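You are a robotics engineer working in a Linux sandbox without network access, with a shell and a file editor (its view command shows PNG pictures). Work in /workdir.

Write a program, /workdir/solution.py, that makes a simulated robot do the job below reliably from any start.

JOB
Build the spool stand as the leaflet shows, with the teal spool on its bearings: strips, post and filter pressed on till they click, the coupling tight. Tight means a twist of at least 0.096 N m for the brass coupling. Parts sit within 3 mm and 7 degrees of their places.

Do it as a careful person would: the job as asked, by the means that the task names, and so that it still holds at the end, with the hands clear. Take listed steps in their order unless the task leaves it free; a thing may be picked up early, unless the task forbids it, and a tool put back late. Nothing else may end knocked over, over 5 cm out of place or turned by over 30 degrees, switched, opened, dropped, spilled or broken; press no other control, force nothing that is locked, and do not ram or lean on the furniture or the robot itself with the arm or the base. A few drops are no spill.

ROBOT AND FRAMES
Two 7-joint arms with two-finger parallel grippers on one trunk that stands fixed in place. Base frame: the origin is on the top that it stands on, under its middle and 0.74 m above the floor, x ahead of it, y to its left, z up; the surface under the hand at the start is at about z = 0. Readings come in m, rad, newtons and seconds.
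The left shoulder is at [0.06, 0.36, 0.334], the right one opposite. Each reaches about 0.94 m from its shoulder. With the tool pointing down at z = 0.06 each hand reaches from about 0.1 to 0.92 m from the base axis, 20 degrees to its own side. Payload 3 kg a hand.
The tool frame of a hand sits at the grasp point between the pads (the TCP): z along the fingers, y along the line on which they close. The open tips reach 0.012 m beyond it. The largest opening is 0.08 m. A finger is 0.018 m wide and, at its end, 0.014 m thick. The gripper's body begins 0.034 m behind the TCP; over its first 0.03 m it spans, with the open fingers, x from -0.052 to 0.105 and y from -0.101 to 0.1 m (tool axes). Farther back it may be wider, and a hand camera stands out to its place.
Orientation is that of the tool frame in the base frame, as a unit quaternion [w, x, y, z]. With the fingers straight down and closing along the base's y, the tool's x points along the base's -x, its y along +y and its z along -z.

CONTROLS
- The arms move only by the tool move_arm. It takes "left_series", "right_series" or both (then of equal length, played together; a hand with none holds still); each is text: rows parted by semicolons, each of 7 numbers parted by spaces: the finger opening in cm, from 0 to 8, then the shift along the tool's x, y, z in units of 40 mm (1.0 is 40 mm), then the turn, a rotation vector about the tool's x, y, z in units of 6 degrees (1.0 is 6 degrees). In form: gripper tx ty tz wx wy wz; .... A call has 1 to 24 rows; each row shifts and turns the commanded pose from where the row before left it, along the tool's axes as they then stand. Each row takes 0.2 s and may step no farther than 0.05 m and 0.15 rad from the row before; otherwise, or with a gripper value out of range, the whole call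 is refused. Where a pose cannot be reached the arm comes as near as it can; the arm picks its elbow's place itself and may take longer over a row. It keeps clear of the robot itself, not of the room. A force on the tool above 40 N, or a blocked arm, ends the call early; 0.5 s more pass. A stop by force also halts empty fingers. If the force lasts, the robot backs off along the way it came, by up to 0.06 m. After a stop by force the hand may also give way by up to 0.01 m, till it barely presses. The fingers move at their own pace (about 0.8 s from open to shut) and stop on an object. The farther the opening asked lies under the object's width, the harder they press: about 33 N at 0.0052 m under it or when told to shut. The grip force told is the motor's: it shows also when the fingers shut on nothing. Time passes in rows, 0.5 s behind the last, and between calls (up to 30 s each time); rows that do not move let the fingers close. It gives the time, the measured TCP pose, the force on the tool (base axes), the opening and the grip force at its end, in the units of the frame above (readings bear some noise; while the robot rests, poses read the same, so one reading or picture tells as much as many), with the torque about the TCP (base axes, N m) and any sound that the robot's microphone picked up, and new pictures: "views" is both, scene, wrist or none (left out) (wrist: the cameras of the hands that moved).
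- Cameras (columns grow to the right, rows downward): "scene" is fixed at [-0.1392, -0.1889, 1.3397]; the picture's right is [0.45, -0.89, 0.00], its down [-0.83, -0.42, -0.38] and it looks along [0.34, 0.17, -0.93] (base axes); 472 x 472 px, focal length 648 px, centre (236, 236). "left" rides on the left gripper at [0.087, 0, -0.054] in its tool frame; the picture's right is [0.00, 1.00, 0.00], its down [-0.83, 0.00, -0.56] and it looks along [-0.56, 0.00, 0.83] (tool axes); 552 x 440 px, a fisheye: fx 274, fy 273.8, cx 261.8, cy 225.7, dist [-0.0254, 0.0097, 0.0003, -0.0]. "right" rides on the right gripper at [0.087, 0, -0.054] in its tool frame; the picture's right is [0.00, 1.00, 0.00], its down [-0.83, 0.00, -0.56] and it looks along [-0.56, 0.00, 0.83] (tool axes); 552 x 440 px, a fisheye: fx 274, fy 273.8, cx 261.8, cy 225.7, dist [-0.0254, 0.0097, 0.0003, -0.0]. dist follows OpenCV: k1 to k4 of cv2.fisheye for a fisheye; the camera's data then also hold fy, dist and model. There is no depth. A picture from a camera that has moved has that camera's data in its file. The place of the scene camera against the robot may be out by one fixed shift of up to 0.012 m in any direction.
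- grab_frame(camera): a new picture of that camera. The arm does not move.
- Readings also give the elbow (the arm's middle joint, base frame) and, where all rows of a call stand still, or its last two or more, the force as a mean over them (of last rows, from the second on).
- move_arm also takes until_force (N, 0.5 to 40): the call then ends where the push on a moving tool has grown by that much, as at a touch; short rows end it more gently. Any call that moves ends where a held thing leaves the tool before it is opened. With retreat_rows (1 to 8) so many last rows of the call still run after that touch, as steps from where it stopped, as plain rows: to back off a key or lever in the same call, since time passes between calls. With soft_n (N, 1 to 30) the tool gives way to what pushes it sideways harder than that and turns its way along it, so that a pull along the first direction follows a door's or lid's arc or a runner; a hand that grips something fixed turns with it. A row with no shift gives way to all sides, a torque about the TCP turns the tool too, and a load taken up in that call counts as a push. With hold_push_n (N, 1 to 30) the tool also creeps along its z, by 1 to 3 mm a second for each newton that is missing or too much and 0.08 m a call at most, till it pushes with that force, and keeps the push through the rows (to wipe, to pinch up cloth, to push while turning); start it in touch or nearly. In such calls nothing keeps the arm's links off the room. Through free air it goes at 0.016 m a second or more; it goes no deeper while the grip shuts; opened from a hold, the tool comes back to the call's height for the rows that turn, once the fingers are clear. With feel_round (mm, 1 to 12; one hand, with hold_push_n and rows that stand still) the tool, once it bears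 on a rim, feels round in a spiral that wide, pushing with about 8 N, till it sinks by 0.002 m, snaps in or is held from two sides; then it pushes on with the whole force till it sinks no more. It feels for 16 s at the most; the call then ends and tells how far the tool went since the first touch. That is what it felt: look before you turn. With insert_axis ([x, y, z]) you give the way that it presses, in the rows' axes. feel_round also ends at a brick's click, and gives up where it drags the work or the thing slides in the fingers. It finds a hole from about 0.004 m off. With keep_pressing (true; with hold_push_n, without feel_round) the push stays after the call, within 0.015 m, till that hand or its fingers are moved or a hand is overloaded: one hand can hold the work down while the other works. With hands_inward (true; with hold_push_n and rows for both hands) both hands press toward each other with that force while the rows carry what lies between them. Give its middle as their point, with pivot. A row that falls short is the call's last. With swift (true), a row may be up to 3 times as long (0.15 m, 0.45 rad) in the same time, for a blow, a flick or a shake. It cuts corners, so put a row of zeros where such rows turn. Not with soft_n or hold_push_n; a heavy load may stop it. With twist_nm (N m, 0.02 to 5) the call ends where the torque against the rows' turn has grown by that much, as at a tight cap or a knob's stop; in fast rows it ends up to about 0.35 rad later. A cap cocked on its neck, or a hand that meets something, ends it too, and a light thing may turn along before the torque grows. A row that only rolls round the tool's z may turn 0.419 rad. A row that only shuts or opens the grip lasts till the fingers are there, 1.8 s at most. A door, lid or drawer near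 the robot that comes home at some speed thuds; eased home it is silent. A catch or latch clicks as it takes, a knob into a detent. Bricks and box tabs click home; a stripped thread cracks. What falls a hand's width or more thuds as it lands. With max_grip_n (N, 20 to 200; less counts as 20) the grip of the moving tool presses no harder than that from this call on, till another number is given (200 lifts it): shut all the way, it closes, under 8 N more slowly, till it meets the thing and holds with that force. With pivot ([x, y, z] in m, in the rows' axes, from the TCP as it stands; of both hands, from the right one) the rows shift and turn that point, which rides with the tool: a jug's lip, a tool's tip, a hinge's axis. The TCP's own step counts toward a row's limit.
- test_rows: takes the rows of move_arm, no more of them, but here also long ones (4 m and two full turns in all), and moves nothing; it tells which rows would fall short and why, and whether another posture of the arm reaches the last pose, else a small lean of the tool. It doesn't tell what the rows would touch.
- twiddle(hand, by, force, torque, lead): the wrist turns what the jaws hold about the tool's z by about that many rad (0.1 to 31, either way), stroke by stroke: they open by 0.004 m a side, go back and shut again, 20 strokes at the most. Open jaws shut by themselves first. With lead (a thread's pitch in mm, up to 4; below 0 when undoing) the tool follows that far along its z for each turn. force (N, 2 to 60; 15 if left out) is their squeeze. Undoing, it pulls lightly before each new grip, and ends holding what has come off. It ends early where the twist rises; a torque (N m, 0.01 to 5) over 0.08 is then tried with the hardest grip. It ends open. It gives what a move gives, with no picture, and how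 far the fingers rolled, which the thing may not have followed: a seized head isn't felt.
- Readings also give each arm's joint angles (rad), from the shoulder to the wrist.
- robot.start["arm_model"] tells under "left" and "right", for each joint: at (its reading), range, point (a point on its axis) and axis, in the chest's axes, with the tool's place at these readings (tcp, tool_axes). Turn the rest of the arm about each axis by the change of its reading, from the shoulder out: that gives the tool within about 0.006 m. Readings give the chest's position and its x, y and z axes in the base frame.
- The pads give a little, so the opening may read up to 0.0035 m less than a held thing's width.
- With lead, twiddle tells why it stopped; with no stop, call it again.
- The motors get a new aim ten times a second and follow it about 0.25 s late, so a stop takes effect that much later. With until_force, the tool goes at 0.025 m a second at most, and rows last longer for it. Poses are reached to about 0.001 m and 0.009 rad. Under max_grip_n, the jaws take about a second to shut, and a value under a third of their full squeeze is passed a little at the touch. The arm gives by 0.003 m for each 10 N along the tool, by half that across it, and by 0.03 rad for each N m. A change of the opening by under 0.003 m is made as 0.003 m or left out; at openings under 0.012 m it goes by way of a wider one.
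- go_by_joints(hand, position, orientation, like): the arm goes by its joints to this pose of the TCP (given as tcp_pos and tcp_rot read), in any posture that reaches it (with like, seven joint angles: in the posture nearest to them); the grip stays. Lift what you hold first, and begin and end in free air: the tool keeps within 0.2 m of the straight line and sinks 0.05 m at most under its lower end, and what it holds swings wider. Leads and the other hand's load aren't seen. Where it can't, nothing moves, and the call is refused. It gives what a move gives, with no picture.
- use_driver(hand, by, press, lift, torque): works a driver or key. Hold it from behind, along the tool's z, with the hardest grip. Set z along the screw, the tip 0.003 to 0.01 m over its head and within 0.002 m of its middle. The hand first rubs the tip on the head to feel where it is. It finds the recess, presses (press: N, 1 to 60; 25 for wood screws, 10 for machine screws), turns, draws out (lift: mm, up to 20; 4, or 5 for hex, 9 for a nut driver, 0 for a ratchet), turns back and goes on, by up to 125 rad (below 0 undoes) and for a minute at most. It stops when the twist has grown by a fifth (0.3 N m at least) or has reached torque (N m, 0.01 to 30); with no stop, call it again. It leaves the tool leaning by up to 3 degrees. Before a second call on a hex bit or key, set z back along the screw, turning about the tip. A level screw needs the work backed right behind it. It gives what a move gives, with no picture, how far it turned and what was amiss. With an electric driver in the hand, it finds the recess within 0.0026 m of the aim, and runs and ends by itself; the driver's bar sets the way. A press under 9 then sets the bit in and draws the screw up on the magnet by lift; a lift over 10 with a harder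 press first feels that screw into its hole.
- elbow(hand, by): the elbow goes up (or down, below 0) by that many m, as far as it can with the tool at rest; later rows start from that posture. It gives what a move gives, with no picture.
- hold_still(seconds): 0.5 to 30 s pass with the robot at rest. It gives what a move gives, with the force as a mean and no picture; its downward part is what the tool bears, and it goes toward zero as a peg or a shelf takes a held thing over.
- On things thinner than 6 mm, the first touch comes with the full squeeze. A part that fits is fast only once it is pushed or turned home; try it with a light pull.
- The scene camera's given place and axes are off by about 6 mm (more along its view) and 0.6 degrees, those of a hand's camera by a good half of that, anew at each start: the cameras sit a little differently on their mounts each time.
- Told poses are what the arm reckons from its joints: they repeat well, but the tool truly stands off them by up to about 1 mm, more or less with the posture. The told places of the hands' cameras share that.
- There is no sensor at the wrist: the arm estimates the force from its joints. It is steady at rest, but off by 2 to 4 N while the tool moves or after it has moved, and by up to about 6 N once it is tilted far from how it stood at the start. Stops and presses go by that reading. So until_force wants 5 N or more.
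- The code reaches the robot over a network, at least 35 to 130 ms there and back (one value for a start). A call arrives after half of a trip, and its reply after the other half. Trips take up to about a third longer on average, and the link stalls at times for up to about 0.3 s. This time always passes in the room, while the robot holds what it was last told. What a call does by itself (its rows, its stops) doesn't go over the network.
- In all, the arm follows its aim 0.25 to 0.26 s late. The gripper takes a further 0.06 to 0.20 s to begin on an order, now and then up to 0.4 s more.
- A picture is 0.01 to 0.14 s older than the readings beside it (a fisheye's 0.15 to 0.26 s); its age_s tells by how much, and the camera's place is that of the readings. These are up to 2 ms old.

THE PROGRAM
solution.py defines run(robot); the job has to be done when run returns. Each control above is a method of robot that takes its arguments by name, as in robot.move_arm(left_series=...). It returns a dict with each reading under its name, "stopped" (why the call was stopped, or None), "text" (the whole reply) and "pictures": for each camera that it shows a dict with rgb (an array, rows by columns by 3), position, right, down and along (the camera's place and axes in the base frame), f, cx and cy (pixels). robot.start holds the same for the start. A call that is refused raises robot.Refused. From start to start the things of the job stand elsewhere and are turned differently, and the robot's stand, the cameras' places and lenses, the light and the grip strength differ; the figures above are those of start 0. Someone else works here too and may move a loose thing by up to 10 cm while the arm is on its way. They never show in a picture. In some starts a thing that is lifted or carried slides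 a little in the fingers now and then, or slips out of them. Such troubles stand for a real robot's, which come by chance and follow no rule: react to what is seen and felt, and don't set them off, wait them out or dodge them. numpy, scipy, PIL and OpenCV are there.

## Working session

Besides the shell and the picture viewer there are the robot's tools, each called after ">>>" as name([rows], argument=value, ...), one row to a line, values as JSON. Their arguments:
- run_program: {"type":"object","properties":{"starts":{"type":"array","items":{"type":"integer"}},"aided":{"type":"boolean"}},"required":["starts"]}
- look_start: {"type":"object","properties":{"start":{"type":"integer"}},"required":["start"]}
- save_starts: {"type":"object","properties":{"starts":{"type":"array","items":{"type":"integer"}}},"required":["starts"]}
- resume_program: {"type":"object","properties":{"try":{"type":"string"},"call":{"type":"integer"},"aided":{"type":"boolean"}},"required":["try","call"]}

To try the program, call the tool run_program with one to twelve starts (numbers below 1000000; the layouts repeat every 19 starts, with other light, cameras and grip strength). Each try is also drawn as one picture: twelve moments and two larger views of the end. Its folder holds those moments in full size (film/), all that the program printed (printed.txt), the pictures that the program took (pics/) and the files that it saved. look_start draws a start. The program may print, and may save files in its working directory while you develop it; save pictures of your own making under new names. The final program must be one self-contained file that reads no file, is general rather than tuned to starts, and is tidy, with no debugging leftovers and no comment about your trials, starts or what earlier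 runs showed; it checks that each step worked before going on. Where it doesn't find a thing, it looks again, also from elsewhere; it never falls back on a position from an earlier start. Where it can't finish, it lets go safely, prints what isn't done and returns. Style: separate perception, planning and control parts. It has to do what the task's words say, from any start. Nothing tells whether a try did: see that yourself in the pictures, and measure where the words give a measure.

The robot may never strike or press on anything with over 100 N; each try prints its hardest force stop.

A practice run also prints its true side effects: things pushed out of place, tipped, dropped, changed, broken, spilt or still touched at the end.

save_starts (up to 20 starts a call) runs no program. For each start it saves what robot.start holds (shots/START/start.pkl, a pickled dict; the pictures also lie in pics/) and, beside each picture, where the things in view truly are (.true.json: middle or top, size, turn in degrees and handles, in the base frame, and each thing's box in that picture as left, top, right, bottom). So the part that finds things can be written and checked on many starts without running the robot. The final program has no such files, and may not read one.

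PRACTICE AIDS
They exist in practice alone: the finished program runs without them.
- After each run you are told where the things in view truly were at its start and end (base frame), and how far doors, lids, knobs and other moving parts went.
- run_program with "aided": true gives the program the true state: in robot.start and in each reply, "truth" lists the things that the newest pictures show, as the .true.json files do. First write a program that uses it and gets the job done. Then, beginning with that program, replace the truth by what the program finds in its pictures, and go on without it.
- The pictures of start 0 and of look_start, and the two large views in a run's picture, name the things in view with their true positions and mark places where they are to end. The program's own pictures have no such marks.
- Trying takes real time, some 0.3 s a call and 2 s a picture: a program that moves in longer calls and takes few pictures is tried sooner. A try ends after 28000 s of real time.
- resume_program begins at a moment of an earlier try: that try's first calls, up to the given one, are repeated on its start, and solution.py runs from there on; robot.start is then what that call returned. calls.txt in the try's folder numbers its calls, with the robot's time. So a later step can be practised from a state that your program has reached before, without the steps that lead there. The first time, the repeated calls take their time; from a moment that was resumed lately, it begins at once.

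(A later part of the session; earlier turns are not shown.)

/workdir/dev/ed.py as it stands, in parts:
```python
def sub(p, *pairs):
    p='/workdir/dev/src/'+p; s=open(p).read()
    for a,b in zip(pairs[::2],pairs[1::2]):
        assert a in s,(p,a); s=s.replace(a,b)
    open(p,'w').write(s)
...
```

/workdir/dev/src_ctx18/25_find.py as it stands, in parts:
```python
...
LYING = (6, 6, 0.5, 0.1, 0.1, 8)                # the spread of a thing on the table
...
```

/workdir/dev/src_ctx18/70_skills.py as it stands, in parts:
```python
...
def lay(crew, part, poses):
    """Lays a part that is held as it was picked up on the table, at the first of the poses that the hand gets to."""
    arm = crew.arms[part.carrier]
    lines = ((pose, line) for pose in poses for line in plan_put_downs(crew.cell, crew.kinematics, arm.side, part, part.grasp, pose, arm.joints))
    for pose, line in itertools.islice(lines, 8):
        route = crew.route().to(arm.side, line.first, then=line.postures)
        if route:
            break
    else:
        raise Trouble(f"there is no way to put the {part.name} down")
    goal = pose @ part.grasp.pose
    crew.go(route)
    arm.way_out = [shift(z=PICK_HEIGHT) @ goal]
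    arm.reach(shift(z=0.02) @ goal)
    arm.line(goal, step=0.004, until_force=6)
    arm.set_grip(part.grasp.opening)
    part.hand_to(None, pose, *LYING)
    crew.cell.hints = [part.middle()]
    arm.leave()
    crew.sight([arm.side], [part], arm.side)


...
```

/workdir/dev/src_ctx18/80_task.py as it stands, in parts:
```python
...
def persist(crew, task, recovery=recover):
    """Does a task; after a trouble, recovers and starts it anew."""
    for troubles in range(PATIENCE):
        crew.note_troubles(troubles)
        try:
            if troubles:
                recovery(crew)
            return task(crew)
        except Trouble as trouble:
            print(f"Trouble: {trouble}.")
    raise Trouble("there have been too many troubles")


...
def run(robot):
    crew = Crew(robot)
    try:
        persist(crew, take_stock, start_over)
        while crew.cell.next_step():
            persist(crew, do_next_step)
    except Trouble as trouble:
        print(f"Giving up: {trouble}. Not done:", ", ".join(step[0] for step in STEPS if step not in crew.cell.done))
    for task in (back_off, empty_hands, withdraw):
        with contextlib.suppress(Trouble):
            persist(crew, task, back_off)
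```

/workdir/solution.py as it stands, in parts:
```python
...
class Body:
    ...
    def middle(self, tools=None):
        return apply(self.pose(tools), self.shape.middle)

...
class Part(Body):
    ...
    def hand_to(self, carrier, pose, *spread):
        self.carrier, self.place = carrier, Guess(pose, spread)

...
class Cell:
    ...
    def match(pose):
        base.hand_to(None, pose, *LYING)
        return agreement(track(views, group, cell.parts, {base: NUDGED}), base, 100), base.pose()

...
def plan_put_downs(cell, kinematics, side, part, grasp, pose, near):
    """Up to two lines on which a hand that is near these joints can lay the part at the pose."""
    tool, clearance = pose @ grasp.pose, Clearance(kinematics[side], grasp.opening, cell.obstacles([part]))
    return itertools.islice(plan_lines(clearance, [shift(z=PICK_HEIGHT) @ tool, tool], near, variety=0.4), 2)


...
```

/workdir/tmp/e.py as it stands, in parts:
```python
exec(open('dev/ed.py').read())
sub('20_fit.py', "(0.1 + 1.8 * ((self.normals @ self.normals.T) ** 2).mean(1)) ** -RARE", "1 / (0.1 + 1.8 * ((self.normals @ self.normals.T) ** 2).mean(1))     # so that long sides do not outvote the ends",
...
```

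```bash
cd /workdir; cat dev/src/68_survey.py; sed -n 110,265p dev/src/30_cell.py
```

```text
# ======================================================================================
# Control: looking round
# ======================================================================================

def survey(crew):
    """Pictures of the whole table from above, two with each hand; after a trouble, from other places."""
    def overhead(side, y):
        x, z, tilt = (0.4, 0.32, 30 * DEG) + crew.rng.uniform(-1, 1, 3) * (0.04, 0.025, 6 * DEG) * min(crew.troubles, 1)
        crew.arms[side].reach(shift(x, y, z) @ DOWN @ turn(y=tilt), step=0.04)
        return crew.look(side)[0]

    left, right = max(0.33, crew.arms["left"].pose[1, 3]), crew.arms["right"].pose[1, 3]
    views = [overhead("right", right - 0.03), overhead("left", max(left - 0.22, right + 0.27)), overhead("left", left)]
    return views + [overhead("right", min(right + 0.18, left - 0.3))]


def look_from_round(crew, side, target, distances, rounds):
    """Views of the target by one hand, one for each round's slants, from directions that differ."""
    views = []
    for slants in rounds:
        def penalty(tool):
            return 8 * tool[2, 3] + sum(3 * max(0, 1.6 - apart(tool, view.tools[side].pose)[1]) for view in views)

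        if crew.go_and_look(side, target, distances, slants, penalty):
            views += crew.look(side)
    return views


def calibrate(crew, views):
    """Finds how each camera sits on its hand, by looking at the base from several sides; gives all views."""
    cell = crew.cell
    for side in SIDES:
        views = views + look_from_round(crew, side, cell.base.middle(), (0.15, 0.2, 0.27), ((5, 20), (35, 45), (25, 40)))
    fit(views, [cell.base], cell.parts, (20, 14, 8, 4))
    if agreement(fit(views, cell.lying("base", "frame", "strip"), cell.parts), cell.base) < 0.7:
        raise Trouble("the pictures of the base do not agree")
    for lens in crew.lenses.values():
        lens.prior, lens.spread = lens.pose, lens.spread * 1e-4
    return views


def take_stock(crew):
    """Finds the room's walls and the parts of the kit."""
    first = crew.look(*SIDES)
    views = survey(crew)
    furnish(crew.cell, views, first)
    for name in ("frame", "strip"):
        find_loose(crew.cell, KINDS[name], views)
    views = calibrate(crew, views)
    for name in ("post", "bearing", "filter", "coupling"):
        find_loose(crew.cell, KINDS[name], views)
    if crew.cell.missing():
        review(crew)


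def start_over(crew):
    for side in SIDES:
        crew.go(crew.route().to(side, crew.homes[side]))
    crew.forget()


def look_at(crew, place):
    """Views of a place on the table from several sides, by an empty hand if one gets there."""
    cell = crew.cell
    distances = (0.33, 0.38) if KINDS["spool"] in cell.missing() else (0.18, 0.23, 0.28, 0.34)
    rounds = [(5, 20, 35)] + ([(45, 35)] * 3 if KINDS["bearing"] in cell.missing() else [(25, 40)] * 2)     # a bearing may be on its rim
    for side in sorted(SIDES, key=lambda side: (bool(cell.held_by(side)), -place[1] * crew.kinematics[side].shoulder[1])):
        views = look_from_round(crew, side, place, distances, rounds)
        if views:
            break
    return views


def review(crew):
    """Looks again at the base and wherever something went amiss, and goes on over the table while a part is missing."""
    cell, seen = crew.cell, []
    cell.hints.insert(0, cell.base.middle())
    rows = np.arange(cell.left_edge - 0.14, cell.open_air[0, 1] - 0.25, -0.22)
    grid = sorted((np.array([x, y, 0]) for x in (0.4, 0.17, 0.62) for y in rows), key=lambda spot: -np.linalg.norm(spot - cell.hints[-1]))
    while cell.hints or grid and cell.missing():
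        place = (cell.hints or grid).pop()
        if all(np.linalg.norm((place - other)[:2]) > 0.07 for other in seen):
            seen.append(place)
            revise(cell, look_at(crew, place), place)


    def landmarks(self):
        """The parts that are fast on the base and tell its place well."""
        return [part for step, part in self.fitted.items() if step in self.done and part.name in ("frame", "bearing", "post")]

    def rails(self):
        """The frames in the base with what sits on them."""
        return [part for part in self.fitted.values() if part.name in ("frame", "bearing", "strip")]

    def room(self):
        walls = Boxes.spans((-400, 1200, self.left_edge / MM + 5, 2000, 0, 1500), (self.far_edge / MM + 5, 2000, -1500, 1500, 0, 1500))
        return sum(self.stands.values(), CAMERA_POLE + walls + self.fixtures)

    def obstacles(self, without=(), table=TABLE):
        return sum((part.boxes() for part in self.standing() if part not in without), table + self.room())

    def may_lie(self, body):
        """Whether a body could lie where it is: on the table or the base, and clear of the fixtures and the other parts."""
        middle, bottom = body.middle(), apply(body.pose(), body.shape.corners)[:, 2].min()
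        others = [part for part in self.standing() if part.name != "base" or middle[2] < BASE_TOP * MM]
        boxes = sum((part.boxes() for part in others), self.fixtures.grown(-6 * MM) + CAMERA_POLE)
        afloat = bottom > 12.5 * MM and self.base.boxes().distances(middle[None] * (1, 1, 0)).min() > 0
        within = -0.1 < middle[0] < self.far_edge and middle[1] < self.left_edge and bottom > -4 * MM
        nearest = min(1.3 * body.shape.radius, 0.02)
        double = any(np.linalg.norm(middle - other.middle()) < nearest for other in self.standing() if other.shape is body.shape)
        return within and not afloat and not double and boxes.distances(middle[None]).min() > 3 * MM

    def may_have_gone(self, part):
        """Whether a part is loose, or sits on the stand without being fast or held by another."""
        steps = {one: step for step, one in self.fitted.items()}
        if part not in steps or steps[part] not in self.done:
            return part.name != "base"
        follower = {"frame": ("bearing", *steps[part][1:], 1), "bearing": ("strip", *steps[part][1:2])}.get(part.name)
        return bool(follower) and follower not in self.fitted


def furnish(cell, views, far_views):
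    """Enters the walls, the leaflet, the base and the spool into the cell."""
    left_edge, far_edge = find_table_edges(views + far_views)
    base_score, base = first_of(find(KINDS["base"], views)) or (0, None)
    spool_score, spool = find_spool(views, KINDS["spool"].rests[0])
    if None in (left_edge, far_edge) or base_score < 0.6 or spool_score < 0.5:
        raise Trouble("the table's edges, the base or the spool are not in sight")
    score, leaflet = find_leaflet(views, far_edge, base.middle()[1])
    if score < 0.4:
        raise Trouble("the leaflet is not in sight")
    # To the right of the spool lie the things of another job, with a leaflet of their own.
    corner = apply(leaflet.pose(), (0.21, 0, 0))
    other_leaflet = Boxes.spans((0, 900, 0, 297, -200, 2)).moved(shift(*corner) @ turn(z=-np.pi / 2) @ turn(x=LEAFLET_SLOPE))
    other_things = Boxes.spans((250, 600, -1200, spool.middle()[1] / MM - 75, 0, 45))
    cell.left_edge, cell.far_edge = left_edge, far_edge
    cell.fixtures = LEAFLET.boxes.moved(leaflet.pose()) + other_leaflet + other_things
    cell.open_air = np.array([(0.16, spool.middle()[1] + 0.06, 0), (leaflet.pose()[0, 3] - 0.02, left_edge - 0.08, 0.3)])
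    cell.enter(KINDS["base"], base.pose())
    cell.enter(KINDS["spool"], label_first(views, spool))


def label_first(views, spool):
    """The spool's pose with its axis towards its label."""
    return spool.pose() @ turn(y=np.pi * (label_side(views, spool) < 0))


def find_loose(cell, kind, views):
    """Enters the missing parts of this kind that the views show lying in their usual way."""
    for score, body in find(kind, views, cell.standing()):
        if score > 0.3 and kind in cell.missing() and cell.may_lie(body):
            cell.enter(kind, body.pose())


def strays(cell, kind, views):
    """What may be parts of this kind that lie in whatever way, on the table or on the base, as (score, body)."""
    if kind.name == "spool":
        return [find_spool(views, rest) for rest in kind.rests]
    rests = kind.rests + [shift(z=BASE_TOP * MM) @ kind.resting(attitude) for attitude in kind.attitudes]
    found = [(score, body) for score, body in find(kind, views, cell.standing(), rests) if cell.may_lie(body)]
    if not found or found[0][0] < 0.88:
        found += find(kind, views, cell.standing(), [kind.resting(turn(x=k * np.pi / 6)) for k in range(12)], leaning=True)
    return found


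def find_strays(cell, kind, views, place):
    """Enters the missing parts that lie near the place; those farther off are noted for a closer look."""
    for score, body in sorted(strays(cell, kind, views), key=lambda one: -one[0]):
        if score > (0.5 if kind.name == "spool" else 0.2) and kind in cell.missing() and cell.may_lie(body):
            if np.linalg.norm((body.middle() - place)[:2]) > 0.08:
                return cell.hints.append(body.middle() * (1, 1, 0))
            pose = label_first(views, body) if kind.name == "spool" else body.pose()
            cell.enter(kind, pose, leans=body.place.spread[3] > DEG or score < 0.45)


def seek_on_seat(cell, views, part):
    """Seeks a part on its seat and on the way there; gives the agreement (None if it is hidden) and how it stands off the seat."""
    seated, found = part.place, []
    for height in np.array([0, 4, 8, 12]) * MM:
        part.place = Guess(shift(z=height) @ seated.prior, (2, 3))
        edges = fit(views, [part], cell.parts)
        part.place.prior = seated.prior
        found += [(agreement(edges, part) - 10 * height, part.place.offset())] * in_sight(edges, part)
        if not found or found[-1][0] > 0.7:
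            break
    part.place = seated
    return max(found, key=lambda one: one[0], default=(None, np.zeros(6)))


def find_on_seat(cell, seat, views):
    """Enters a part that is missing, or was taken to lie just there, if the views show it on its seat; tells whether they do."""
    kind = KINDS[seat.name]
    mistaken = [part for part in cell.lying(kind.name) if np.linalg.norm(part.middle() - apply(seat.at(), kind.shape.middle)) < 0.012]
    if not mistaken and kind not in cell.missing():
        return False
    trial = cell.with_parts([part for part in cell.parts if part not in mistaken] + [Part(kind, UPRIGHT)])
    trial.seat(trial.parts[-1], seat)
    if (seek_on_seat(trial, views, trial.parts[-1])[0] or 0) > 0.6:
        cell.parts, cell.fitted = trial.parts, trial.fitted
    return seat.step in cell.fitted


def follow_base(cell, views):
    """Corrects the base's place; tells whether the views bear it out."""
    base, group, known = cell.base, [cell.base, *cell.landmarks()], cell.base.pose()

    def match(pose):
        base.hand_to(None, pose, *LYING)
        return agreement(track(views, group, cell.parts, {base: NUDGED}), base, 100), base.pose()

    matches = [match(known)]
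    if matches[0][0] < 0.65:
        matches += [match(body.pose()) for _, body in find(KINDS["base"], views)[:2]]
    score, pose = max(matches, key=lambda one: one[0])
    base.hand_to(None, pose if score > 0.5 else known, *LYING)
    return score > 0.55


def has_gone(cell, part, views):
    if part.carrier:
        score, _ = seek_on_seat(cell, views, part)
        return score is not None and score < 0.2
    edges = fit(views, [part.doubt(*part.spread)], cell.parts, (5, 3, 2))
    return in_sight(edges, part, 24) and agreement(edges, part) < (0.7 if part.spread is LEANING else 0.45)


def revise(cell, views, place):
    """Brings the cell up to date by views of a place: where the base is, which parts are gone, and which turn up."""
    def near(part, distance):
        return part in cell.parts and np.linalg.norm((part.middle() - place)[:2]) < distance

    views = [view.steadied(0.7, 0.1) for view in views]
    stand_seen = near(cell.base, 0.1) and follow_base(cell, views)
    for part in cell.standing():
        if near(part, 0.13) and (stand_seen or not part.carrier) and cell.may_have_gone(part) and has_gone(cell, part, views):
            cell.lose(part, part.middle())
    for step in STEPS if stand_seen else ():
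        if step not in cell.fitted and not find_on_seat(cell, seat_of(cell, step), views):
            break
    for kind in cell.missing():
        find_strays(cell, kind, views, place)
```

```bash
cd /workdir; export OMP_NUM_THREADS=1 OPENBLAS_NUM_THREADS=1; python3 - <<'E'
exec(open('dev/ed.py').read())
sub('70_skills.py',
"""    arm = crew.arms[part.carrier]
    lines = ((pose, line) for pose in poses for line in plan_put_downs(crew.cell, crew.kinematics, arm.side, part, part.grasp, pose, arm.joints))
""","""    cell, arm = crew.cell, crew.arms[part.carrier]
    lines = ((pose, line) for pose in poses for line in plan_put_downs(cell, crew.kinematics, arm.side, part, part.grasp, pose, arm.joints))
""",
"""    part.hand_to(None, pose, *LYING)
    crew.cell.hints = [part.middle()]
""","""    part.hand_to(None, pose, *LYING)
    cell.hints = [part.middle()]
""")
sub('80_task.py',
'''    """Does a task; after a trouble, recovers and starts it anew."""''',
'''    """Does a task; after a trouble, or a fit or plan that has broken down, recovers and starts it anew."""''',
"        except Trouble as trouble:\n            print(f\"Trouble: {trouble}.\")",
"        except (Trouble, ValueError, LookupError) as trouble:\n            print(f\"{type(trouble).__name__}: {trouble}.\")",
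"""            persist(crew, do_next_step)
""","""            persist(crew, do_next_step)
        print("The stand is built.")
""")
E
python3 dev/build.py; python3 dev/unused.py; python3 -m py_compile solution.py && echo ok; python3 - <<'E'
import re
L=open('/workdir/solution.py').read().split('\n')
for i,l in enumerate(L):
    if l!=l.rstrip(): print('trailing',i+1)
    if re.match(r'(def|class) ',l) and not (L[i-1]=='' and (L[i-2]=='' or L[i-2].startswith('# ====')) or L[i-1].startswith(('@','#'))): print('spacing',i+1,l)
    if l=='' and L[i-1]=='' and L[i-2]=='' : print('3 blank',i+1)
E
grep -n "^# [A-Z]" solution.py | grep -A0 "Geometry\|Shapes\|Perception\|Planning\|Control\|What is known"; cat dev/src/15_shapes.py dev/src/16_kit.py dev/src/25_find.py
```

```text
once []
attr never read set()
undefined {'cv2', 're', 'copy', 'contextlib', 'refusal', 'itertools', 'Rotation', 'ConvexHull', 'ndimage', 'trouble', 'np', 'functools'}
long [] 159424
ok
34:# Geometry
174:# Shapes of the hand and of the kit
--
361:# Perception: fitting shapes to pictures
--
642:# Perception: finding things
801:# What is known of the room and the things in it
--
1067:# Planning: the arms' kinematics, clearances and paths
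--
1529:# Planning: grasps and seats
--
1688:# Planning: picking up, handing over and fitting
1886:# Planning: moving things on the table
--
2126:# Control: moving one arm
2254:# Control: both arms in the cell
--
2346:# Control: looking round
2432:# Control: picking up, handing over and moving things on the table
2712:# Control: fitting the parts
3005:# Control: the job as a whole
# For each colour, the weights of red, green and blue whose sum is high on it and low on its surroundings.
KEYS = {"blue": (-0.6, -0.4, 1), "yellow": (0.5, 0.5, -1), "pink": (1, -0.8, -0.2), "brass": (0.8, 0.2, -1),
        "red": (1, -0.6, -0.4), "teal": (-1, 0.6, 0.4), "white": (0.4, 0.35, 0.25), "black": (-0.4, -0.35, -0.25)}
COLOURS = list(KEYS)


def ring(radius, x=0.0, y=0.0, corners=28):
    angles = np.arange(corners) * 2 * np.pi / corners
    return np.c_[x + radius * np.cos(angles), y + radius * np.sin(angles)]


def oblong(x0, x1, y0, y1, radius=0.0):
    """A rectangle with round corners, anticlockwise."""
    angles = np.linspace(0, np.pi / 2, 7 if radius else 1)
    centres = [(x1 - radius, y1 - radius), (x0 + radius, y1 - radius), (x0 + radius, y0 + radius), (x1 - radius, y0 + radius)]
    return np.array([(x + radius * np.cos(a + k * np.pi / 2), y + radius * np.sin(a + k * np.pi / 2))
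                     for k, (x, y) in enumerate(centres) for a in angles])


def layers(*pairs):
    """The corners of outlines at their heights: outline, z, outline, z, ..."""
    return np.vstack([np.c_[outline, np.full(len(outline), z)] for outline, z in zip(pairs[::2], pairs[1::2])])


def prism(outline, z0, z1):
    return layers(outline, z0, outline, z1)


class Shape:
    """A thing as convex pieces, with points on its edges for the camera and boxes for the planner."""

    def __init__(self, pieces, boxes, marks=(), spacing=2.5):
        """pieces: (corners, colour or None); marks: (outline with its colour to the left, its z, how it is turned, colour); in mm."""
        self.boxes = boxes
        self.planes, self.piece_colours, samples = [], [], []
        for corners, colour in pieces:
            hull = ConvexHull(corners)
            self.planes.append(np.unique(hull.equations.round(5), axis=0) * (1, 1, 1, MM))
            self.piece_colours.append(COLOURS.index(colour) if colour else -1)
            for face, slot in itertools.product(range(len(hull.simplices)) if colour else (), range(3)):
                other = hull.neighbors[face, slot]
                one, two = hull.equations[[face, other], :3]
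                if face < other and one @ two < 0.9999:
                    a, b = corners[np.delete(hull.simplices[face], slot)]
                    samples += [(*p, *unit(b - a), *one, *two, COLOURS.index(colour), 0) for p in self.along(a, b, spacing)]
        for outline, z, attitude, colour in marks:
            corners, facing = apply(attitude, layers(outline, z)), attitude[:3, 2]
            for a, b in zip(corners, np.roll(corners, -1, 0)):
                outward = np.cross(unit(b - a), facing)
                samples += [(*p, *unit(b - a), *facing, *outward, COLOURS.index(colour), 1) for p in self.along(a, b, spacing)]
        samples = np.array(samples)
        self.points, self.tangents = samples[:, :3] * MM, samples[:, 3:6]
        self.faces, self.others = samples[:, 6:9], samples[:, 9:12]
        self.colours, self.is_mark = samples[:, 12].astype(int), samples[:, 13] > 0
        self.corners = np.vstack([corners for corners, _ in pieces]) * MM
        self.middle = (self.corners.min(0) + self.corners.max(0)) / 2
        self.core = pieces[0][0].mean(0) * MM       # the middle of the main piece
        self.radius = np.linalg.norm(self.corners - self.middle, axis=1).max()

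    @staticmethod
    def along(a, b, spacing):
        count = max(1, int(np.linalg.norm(b - a) / spacing))
        return a + (np.arange(count)[:, None] + 0.5) / count * (b - a)

    def edges_seen_from(self, eye):
        """The points on the outline and on the marks that face the eye, with their outward directions."""
        rays = unit(eye - self.points)
        one, two = (rays * self.faces).sum(1), (rays * self.others).sum(1)
        flattest = np.where(self.colours == COLOURS.index("red"), 0.3, 0.12)     # a bearing's seal is sunk
        index = np.nonzero(np.where(self.is_mark, one > flattest, one * two < 0))[0]
        across = unit(np.cross(self.tangents[index], rays[index]))
        side = self.others[index] + self.faces[index] * ~self.is_mark[index, None]
        return index, across * np.sign((across * side).sum(1))[:, None]

    def hits(self, eye, points):
        """Where the ray from the eye through each point enters each piece (1 at the point, infinite for a miss)."""
        out = np.full((len(points), len(self.planes)), np.inf)
        rays = points - eye
        near = np.linalg.norm(np.cross(unit(rays), self.middle - eye), axis=1) < self.radius
        for index, planes in enumerate(self.planes if near.any() else ()):
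            slopes = rays[near] @ planes[:, :3].T + 1e-15
            at = -(planes[:, :3] @ eye + planes[:, 3]) / slopes
            enter, leave = np.where(slopes < 0, at, -np.inf).max(1), np.where(slopes > 0, at, np.inf).min(1)
            out[near, index] = np.where((enter < leave) & (enter > 0), enter, np.inf)
        return out


# The kit, in millimetres. The base's origin is under its middle, with y towards its nose. A frame's origin is on
# its back between the pins, with y towards its top edge; a strip's is on its face with the holes. The other parts
# have z along their axis, from the end that goes on first.
BASE_TOP, SLOT_X, SLOT_Y, SOCKET_Y = 14.0, 16.5, -26.0, 76.0
PIN_X, PIN_TOP, PIN_HEIGHT, PLATE, RIB_TOP = 45.2, 23.8, 38.3, 8.0, 18.0
POST_TOP = 67.8
UPRIGHT, UPSIDE_DOWN, ON_SIDE, ON_OTHER_SIDE = np.eye(4), turn(x=np.pi), turn(x=np.pi / 2), turn(y=np.pi / 2)
ON_PINS = turn(x=153.7 * DEG)       # a frame that lies on the tips of its pins and the edge of its tab

BASE_OUTLINE = np.array([(42, -96), (50, -88), (50, 44), (24, 96), (-24, 96), (-50, 44), (-50, -88), (-42, -96)], float)
BASE_HOLES = [oblong(x - 4.4, x + 4.4, SLOT_Y - 30.4, SLOT_Y + 30.4) for x in (SLOT_X, -SLOT_X)]
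BASE_HOLES.append(oblong(-13.4, 13.4, SOCKET_Y - 10.4, SOCKET_Y + 10.4))
BASE = Shape([(prism(BASE_OUTLINE, 0, BASE_TOP), None)], Boxes.spans((-50, 50, -96, 62, 0, 14), (-38, 38, 62, 96, 0, 14)),
             [(outline, BASE_TOP, UPRIGHT, "white") for outline in [BASE_OUTLINE] + [hole[::-1] for hole in BASE_HOLES]], 3.0)

FRAME = Shape([(prism(oblong(-59, 59, -23.5, 13.5, 11.5), 0, PLATE), "blue"), (prism(oblong(-30, 30, -35, -20), 0, PLATE), "blue"),
               (prism(oblong(-14.4, 14.4, -13.5, -5.9), 4, RIB_TOP), "blue")]
              + [(layers(ring(3.8, x), 4, ring(3.8, x), 22.2, ring(3.1, x), PIN_TOP), "blue") for x in (PIN_X, -PIN_X)]
              + [(prism(ring(5.3, x), 4, 9.5), "blue") for x in (PIN_X, -PIN_X)],
              Boxes.spans((-59, 59, -23.5, 13.5, 0, 8), (-30, 30, -35, -23, 0, 8), (-14, 14, -13.5, -5.5, 8, 18),
                          (41.5, 49.5, -4, 4, 8, 24), (-49.5, -41.5, -4, 4, 8, 24)))

STRIP = Shape([(prism(np.vstack([ring(14, 45), ring(14, -45)]), 0, 9), "yellow")], Boxes.spans((-59, 59, -14, 14, 0, 9)),
              [(ring(3.7, x)[::-1], 0, UPSIDE_DOWN, "yellow") for x in (PIN_X, -PIN_X)])

SEAL = [(outline, 3.5, face, "red") for outline in (ring(8.7), ring(5.9, corners=20)[::-1]) for face in (UPRIGHT, UPSIDE_DOWN)]
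BEARING = Shape([(prism(ring(11), -3.5, 3.5), None)], Boxes.spans((-11, 11, -11, 11, -3.5, 3.5)), SEAL)

POST = Shape([(prism(oblong(-13, 13, -10, 10), 0, POST_TOP), "blue"), (layers(ring(4), 60, ring(4), 75.5, ring(3), 77), "blue")],
             Boxes.spans((-13, 13, -10, 10, 0, POST_TOP), (-4, 4, -4, 4, POST_TOP, 77)),
             [(oblong(-7, 7, 30.6, 59.5)[::-1], 10, turn(z=yaw) @ ON_SIDE, "blue") for yaw in (0, np.pi)], 2.0)

COUPLING = Shape([(prism(ring(9 / np.cos(np.pi / 6), corners=6), 0, 12), "brass"), (prism(ring(7.5), 6, 16), "brass"),
                  (prism(ring(4), 10, 23), "black")], Boxes.spans((-10.4, 10.4, -9, 9, 0, 16), (-4, 4, -4, 4, 16, 23)), spacing=1.2)

FILTER = Shape([(layers(ring(11), 0, ring(11), 22, ring(5), 28), "pink")], Boxes.spans((-11, 11, -11, 11, 0, 28)),
               [(ring(4.8, corners=20)[::-1], 0, UPSIDE_DOWN, "pink")], 1.8)

SPOOL = Shape([(prism(ring(80, corners=72), z, z + 3), "black") for z in (-28, 25)] + [(prism(ring(62, corners=48), -25, 25), "teal")],
              Boxes([turn(z=k * np.pi / 6) for k in range(6)], [(0.08, 0.0215, 0.028)] * 6), spacing=6.0)

LEAFLET_SLOPE = np.arcsin(265 / 297)
LEAFLET = Shape([(prism(oblong(-210, 210, 0, 297), -1, 0), None)], Boxes.spans((-210, 210, 0, 297, -200, 2)),
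                [(oblong(-210, 210, 0, 297), 0, UPRIGHT, "white")], 8.0)


class Kind:
    """A sort of part: how many the kit has, its shape and colour, and the ways in which it can lie (the usual one first)."""

    def __init__(self, name, count, shape, colour, *attitudes):
        self.name, self.count, self.shape, self.colour, self.attitudes = name, count, shape, colour, attitudes
        self.rests = [self.resting(attitude) for attitude in attitudes]

    def resting(self, attitude):
        """The pose in which it lies so on the table, with its middle over the origin."""
        corners = apply(attitude, self.shape.corners)
        low, high = corners.min(0), corners.max(0)
        return shift(*-(low + high)[:2] / 2, -low[2]) @ attitude


KINDS = {kind.name: kind for kind in (
    Kind("base", 1, BASE, "white", UPRIGHT),
    Kind("frame", 2, FRAME, "blue", UPRIGHT, ON_PINS, ON_SIDE, ON_SIDE.T),
    Kind("bearing", 4, BEARING, "red", UPRIGHT, ON_SIDE),
    Kind("strip", 2, STRIP, "yellow", UPRIGHT, UPSIDE_DOWN, ON_SIDE),
    Kind("post", 1, POST, "blue", ON_SIDE, ON_OTHER_SIDE, UPRIGHT),
    Kind("coupling", 1, COUPLING, "brass", ON_SIDE, UPRIGHT, UPSIDE_DOWN),
    Kind("filter", 1, FILTER, "pink", ON_SIDE, UPRIGHT, UPSIDE_DOWN),
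    Kind("spool", 1, SPOOL, "teal", ON_SIDE))}
KINDS["bearing"].rests[:0] = shift(z=0.0145), shift(z=0.0075)                   # on a peg of the holder, and on its plate
KINDS["spool"].rests.insert(0, shift(z=0.004) @ KINDS["spool"].rests[0])        # on its chock


# ======================================================================================
# Perception: finding things
# ======================================================================================

LYING = (6, 6, 0.5, 0.1, 0.1, 8)                # the spread of a thing on the table
RESTING = (0.7, 0.7, 0.4, 0.05, 0.05, 0.4)      # of one that has just been seen from nearly the same place
NUDGED = (15, 15, 0.5, 0.1, 0.1, 10)            # of one that has been pushed
LEANING = (8, 8, 6, 9, 9, 9)                    # and of one that leans on another


def patches(view, colour, known):
    """The pixels of each patch of that colour, without those of the known bodies that have it."""
    taken = np.zeros(view.size[::-1], np.uint8)
    for body in known:
        points = apply(body.pose(view.tools), body.shape.points)
        if COLOURS.index(colour) in body.shape.colours and view.shows(points).any():
            cv2.fillConvexPoly(taken, cv2.convexHull(view.project(points).round().astype(np.int32)), 1)
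    for mask in view.masks(colour):
        mask = mask & ~cv2.dilate(taken, np.ones((5, 5)))
        _, labels, stats, _ = cv2.connectedComponentsWithStats(cv2.morphologyEx(mask, cv2.MORPH_CLOSE, np.ones((3, 3))))
        for label in np.nonzero(stats[1:, cv2.CC_STAT_AREA] >= 20)[0] + 1:
            x, y, width, depth, area = stats[label]
            yield np.argwhere(labels[y:y + depth, x:x + width] == label)[::1 + area // 600, ::-1] + (x, y)


def blobs(view, kind, rest, known):
    """Patches of the kind's colour and size: for each, its points on the level of the part's upper half."""
    corners = apply(rest, kind.shape.corners)
    size = np.ptp(corners, axis=0)
    height = corners[:, 2].min() + 0.7 * size[2]
    for pixels in patches(view, kind.colour, known):
        points = view.on_level(pixels, height)
        if np.linalg.norm(points.mean(0)[:2] - view.camera[:2, 3]) < 1.3 * (view.camera[2, 3] - height):
            _, sides, _ = cv2.minAreaRect(points[:, :2].astype(np.float32))
            slack = 0.6 * size[2] + 6 * MM
            if all(0.55 * wanted < seen < 1.15 * wanted + slack for seen, wanted in zip(sorted(sides), sorted(size[:2]))):
                yield points


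def covered(view, body, points):
    """The share of the points that lie, as the camera sees them, on the body."""
    local = inverse(body.pose(view.tools))
    return np.isfinite(body.shape.hits(apply(local, view.camera[:3, 3]), apply(local, points)).min(1)).mean()


def poses_on_blob(view, kind, rest, points):
    """First guesses of how a part lies whose patch has these points."""
    shape, (centre, sides, angle) = kind.shape, cv2.minAreaRect(points[:, :2].astype(np.float32))
    size = np.ptp(apply(rest, shape.corners), axis=0)[:2]
    yaw = angle * DEG + (np.argmax(sides) - np.argmax(size)) * np.pi / 2
    long = size.max() > max(1.8 * size.min(), 0.03)
    for spin in spins(2 if long else 1 if np.ptp(size) < 0.1 * MM else 8):
        pose = shift(*centre) @ turn(z=yaw) @ spin @ rest
        index, _ = shape.edges_seen_from(apply(inverse(pose), view.camera[:3, 3]))
        outline = apply(pose, shape.points[index[shape.colours[index] == COLOURS.index(kind.colour)]])
        if len(outline):
            middle, _, _ = cv2.minAreaRect(view.on_level(view.project(outline), points[0, 2])[:, :2].astype(np.float32))
            yield shift(*np.subtract(centre, middle)) @ pose


def candidates(kind, views, rest, known):
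    """Bodies that lie so and match a patch in one view, each with that view and the patch's points."""
    seen = [(view, points) for view in map(View.steadied, views) for points in blobs(view, kind, rest, known)]
    tried = []
    for view, points in sorted(seen, key=lambda one: np.linalg.norm(one[1].mean(0) - one[0].camera[:3, 3])):
        if sum(np.linalg.norm(points.mean(0) - middle) < 0.6 * kind.shape.radius for middle in tried) >= 2:
            continue
        tried.append(points.mean(0))
        span = kind.shape.radius / np.linalg.norm(points.mean(0) - view.camera[:3, 3]) * view.focal[0]
        trials = []
        for pose in poses_on_blob(view, kind, rest, points):
            body = Body(kind.shape, pose, (10, 10, 0.5, 0.1, 0.1, 20))
            edges = fit([view], [body], known, np.clip(span * np.array([0.3, 0.2, 0.1, 0.03]), 2, 16))
            trials.append((agreement(edges, body) + covered(view, body, points), body))
        trials = [body for score, body in sorted(trials, key=lambda trial: -trial[0]) if score > 1.15]
        other_way_round = [body for body in trials if apart(body.pose(), trials[0].pose())[1] > 2.6]
        yield from ((body, view, points) for body in trials[:1] + other_way_round[:1])


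def find(kind, views, known=(), rests=None, leaning=False):
    """What may be parts of this kind, as (score, body), the likeliest first. Leaning parts need only lie near one of the rests."""
    found = []
    for rest in rests or kind.rests[:1]:
        for body, view, points in candidates(kind, views, rest, known):
            cameras = [other.steadied(0.7, 0.1) if rests else other.steadied(3, 0.4) for other in views]
            edges = fit(cameras, [body.doubt(*LEANING) if leaning else body], known, (14, 10, 7) * leaning + (4, 2.5, 2))
            found.append((agreement(edges, body) + covered(view, body, points) / 2 - 0.5 - 0.1 * leaning, body))
    return sorted(found, key=lambda one: -one[0])


def find_spool(views, rest):
    """The spool that stands so, as (score, body). As its flanges hide some of the teal, it is sought all round each patch."""
    middles = [points.mean(0)[:2] for view in views for points in blobs(view, KINDS["spool"], rest, ())]
    found = []
    for middle, step, yaw in itertools.product(middles[:2], (0, 0.025, -0.025), np.arange(6) * 30 * DEG):
        body = Body(SPOOL, shift(*middle) @ turn(z=yaw) @ shift(y=step) @ rest)
        for reaches in ((36, 28, 20), (20, 14, 10), (7, 4, 2.5, 2)):
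            edges = fit([view.steadied(3, 0.4) for view in views], [body.doubt(25, 25, 0.5, 0.1, 0.1, 25)], (), reaches)
        found.append((agreement(edges, body), body))
    return max(found, key=lambda one: one[0], default=(0, None))


def turn_round(views, body, others):
    """Turns a lying body over, or end for end, if the views bear that out much better; tells whether they do."""
    views, middle, others = [view.steadied() for view in views], body.shape.middle, [one for one in others if one is not body]
    twin = Body(body.shape, body.pose() @ shift(*middle) @ UPSIDE_DOWN @ shift(*-middle), NUDGED)
    marks = [np.concatenate([e.agreeing() for e in fit(views, [one], others, reaches)] + [np.zeros(1)])
             for one, reaches in ((body, (2,)), (twin, (36, 24, 16, 10, 6, 3, 2)))]
    before, after = ((2 * agreeing - 1).sum() / max(map(len, marks)) for agreeing in marks)
    if after > before + 0.2:
        body.place = twin.place
    return body.place is twin.place


def label_side(views, spool):
    """Whether the spool's label is on the face towards which its axis points (1) or on the other (-1)."""
    best, side = 0, 1
    for view, face in itertools.product(views, (1, -1)):
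        points = apply(spool.pose(), layers(ring(36), 28 * face, ring(44), 28 * face, ring(52), 28 * face) * MM)
        facing = face * unit(view.camera[:3, 3] - spool.middle()) @ spool.pose()[:3, 2] * view.shows(points).mean() ** 4
        if facing > best:
            bright = view.sample(view.brightness, view.project(points)[None]) > 0.6
            best, side = facing, face if bright.mean() > 0.06 else -face
    return side


def find_table_edges(views):
    """The y of the table's left edge and the x of its far edge, from the orange band; None where it is not seen."""
    points = []
    for view in views:
        mask = view.masks("orange")[0].astype(np.uint8)
        thin = mask & ~cv2.dilate(cv2.morphologyEx(mask, cv2.MORPH_OPEN, np.ones((9, 9))), np.ones((5, 5)))
        points.append(view.on_level(np.argwhere(thin)[:, ::-1], 0)[:, :2])
    points = np.vstack(points)
    edges = []
    for axis, least in ((1, 0.42), (0, 0.6)):
        kept = points[(points[:, axis] > least) & (np.abs(points) < 1.3).all(1)]
        places = np.arange(least, 1.3, 0.004)
        lengths = [len(np.unique((kept[np.abs(kept[:, axis] - place) < 0.008, 1 - axis] / 0.01).round())) for place in places]
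        near = kept[np.abs(kept[:, axis] - places[np.argmax(lengths)]) < 0.012, axis]
        edges.append(np.median(near) if max(lengths) >= 12 else None)
    return edges


def find_leaflet(views, far_edge, beside):
    """The leaning leaflet that stands before the far edge, within 0.25 m of that y; as (score, body)."""
    attitude = turn(z=-np.pi / 2) @ turn(x=LEAFLET_SLOPE)
    places = np.array([(x, y, 0) for x in far_edge - np.arange(0.17, 0.28, 0.006) for y in beside + np.arange(-0.25, 0.25, 0.008)])
    low = LEAFLET.points[:, 1] < 0.15
    points = apply(attitude, LEAFLET.points[low]) + places[:, None]
    outward = 0.008 * LEAFLET.others[low] @ attitude[:3, :3].T
    scores = np.zeros(len(places))
    for view in views:
        inner, outer = (view.sample(view.key("white") + 2 * view.key("brass"), view.project(points + s * outward)) for s in (-1, 1))
        scores += (np.clip(inner - outer, -0.2, 0.4) * view.shows(points.reshape(-1, 3)).reshape(inner.shape)).sum(1)
    body = Body(LEAFLET, shift(*places[np.argmax(scores)]) @ attitude, (10, 10, 0.5, 0.1, 0.1, 4))
    return agreement(fit([view.steadied(2, 0.3) for view in views], [body], (), (10, 6, 4, 2)), body), body
```

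```bash
cd /workdir; sed -i 's/^# What is known of the room and the things in it/# Perception: what is known of the room and the things in it/' dev/src/30_cell.py; python3 dev/build.py; python3 -m py_compile solution.py && md5sum solution.py; cp solution.py dev/final_v1.py; rm -rf dev/src_ctx18; cp -r dev/src dev/src_ctx18; tail -32 solution.py
```

```text
22f54b04fdc3e0754ee96432d07ce488  solution.py
    for troubles in range(PATIENCE):
        crew.note_troubles(troubles)
        try:
            if troubles:
                recovery(crew)
            return task(crew)
        except (Trouble, ValueError, LookupError) as trouble:
            print(f"{type(trouble).__name__}: {trouble}.")
    raise Trouble("there have been too many troubles")


def do_next_step(crew):
    cell = crew.cell
    if cell.workplace is None or np.dot(apart(cell.workplace, cell.base.pose()), (1, 0.1)) > 0.025:
        place_base(crew)
    if crew.troubles < 2:
        free_small_parts(crew)
    do_step(crew, cell.next_step())


def run(robot):
    crew = Crew(robot)
    try:
        persist(crew, take_stock, start_over)
        while crew.cell.next_step():
            persist(crew, do_next_step)
        print("The stand is built.")
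    except Trouble as trouble:
        print(f"Giving up: {trouble}. Not done:", ", ".join(step[0] for step in STEPS if step not in crew.cell.done))
    for task in (back_off, empty_hands, withdraw):
        with contextlib.suppress(Trouble):
            persist(crew, task, back_off)
```

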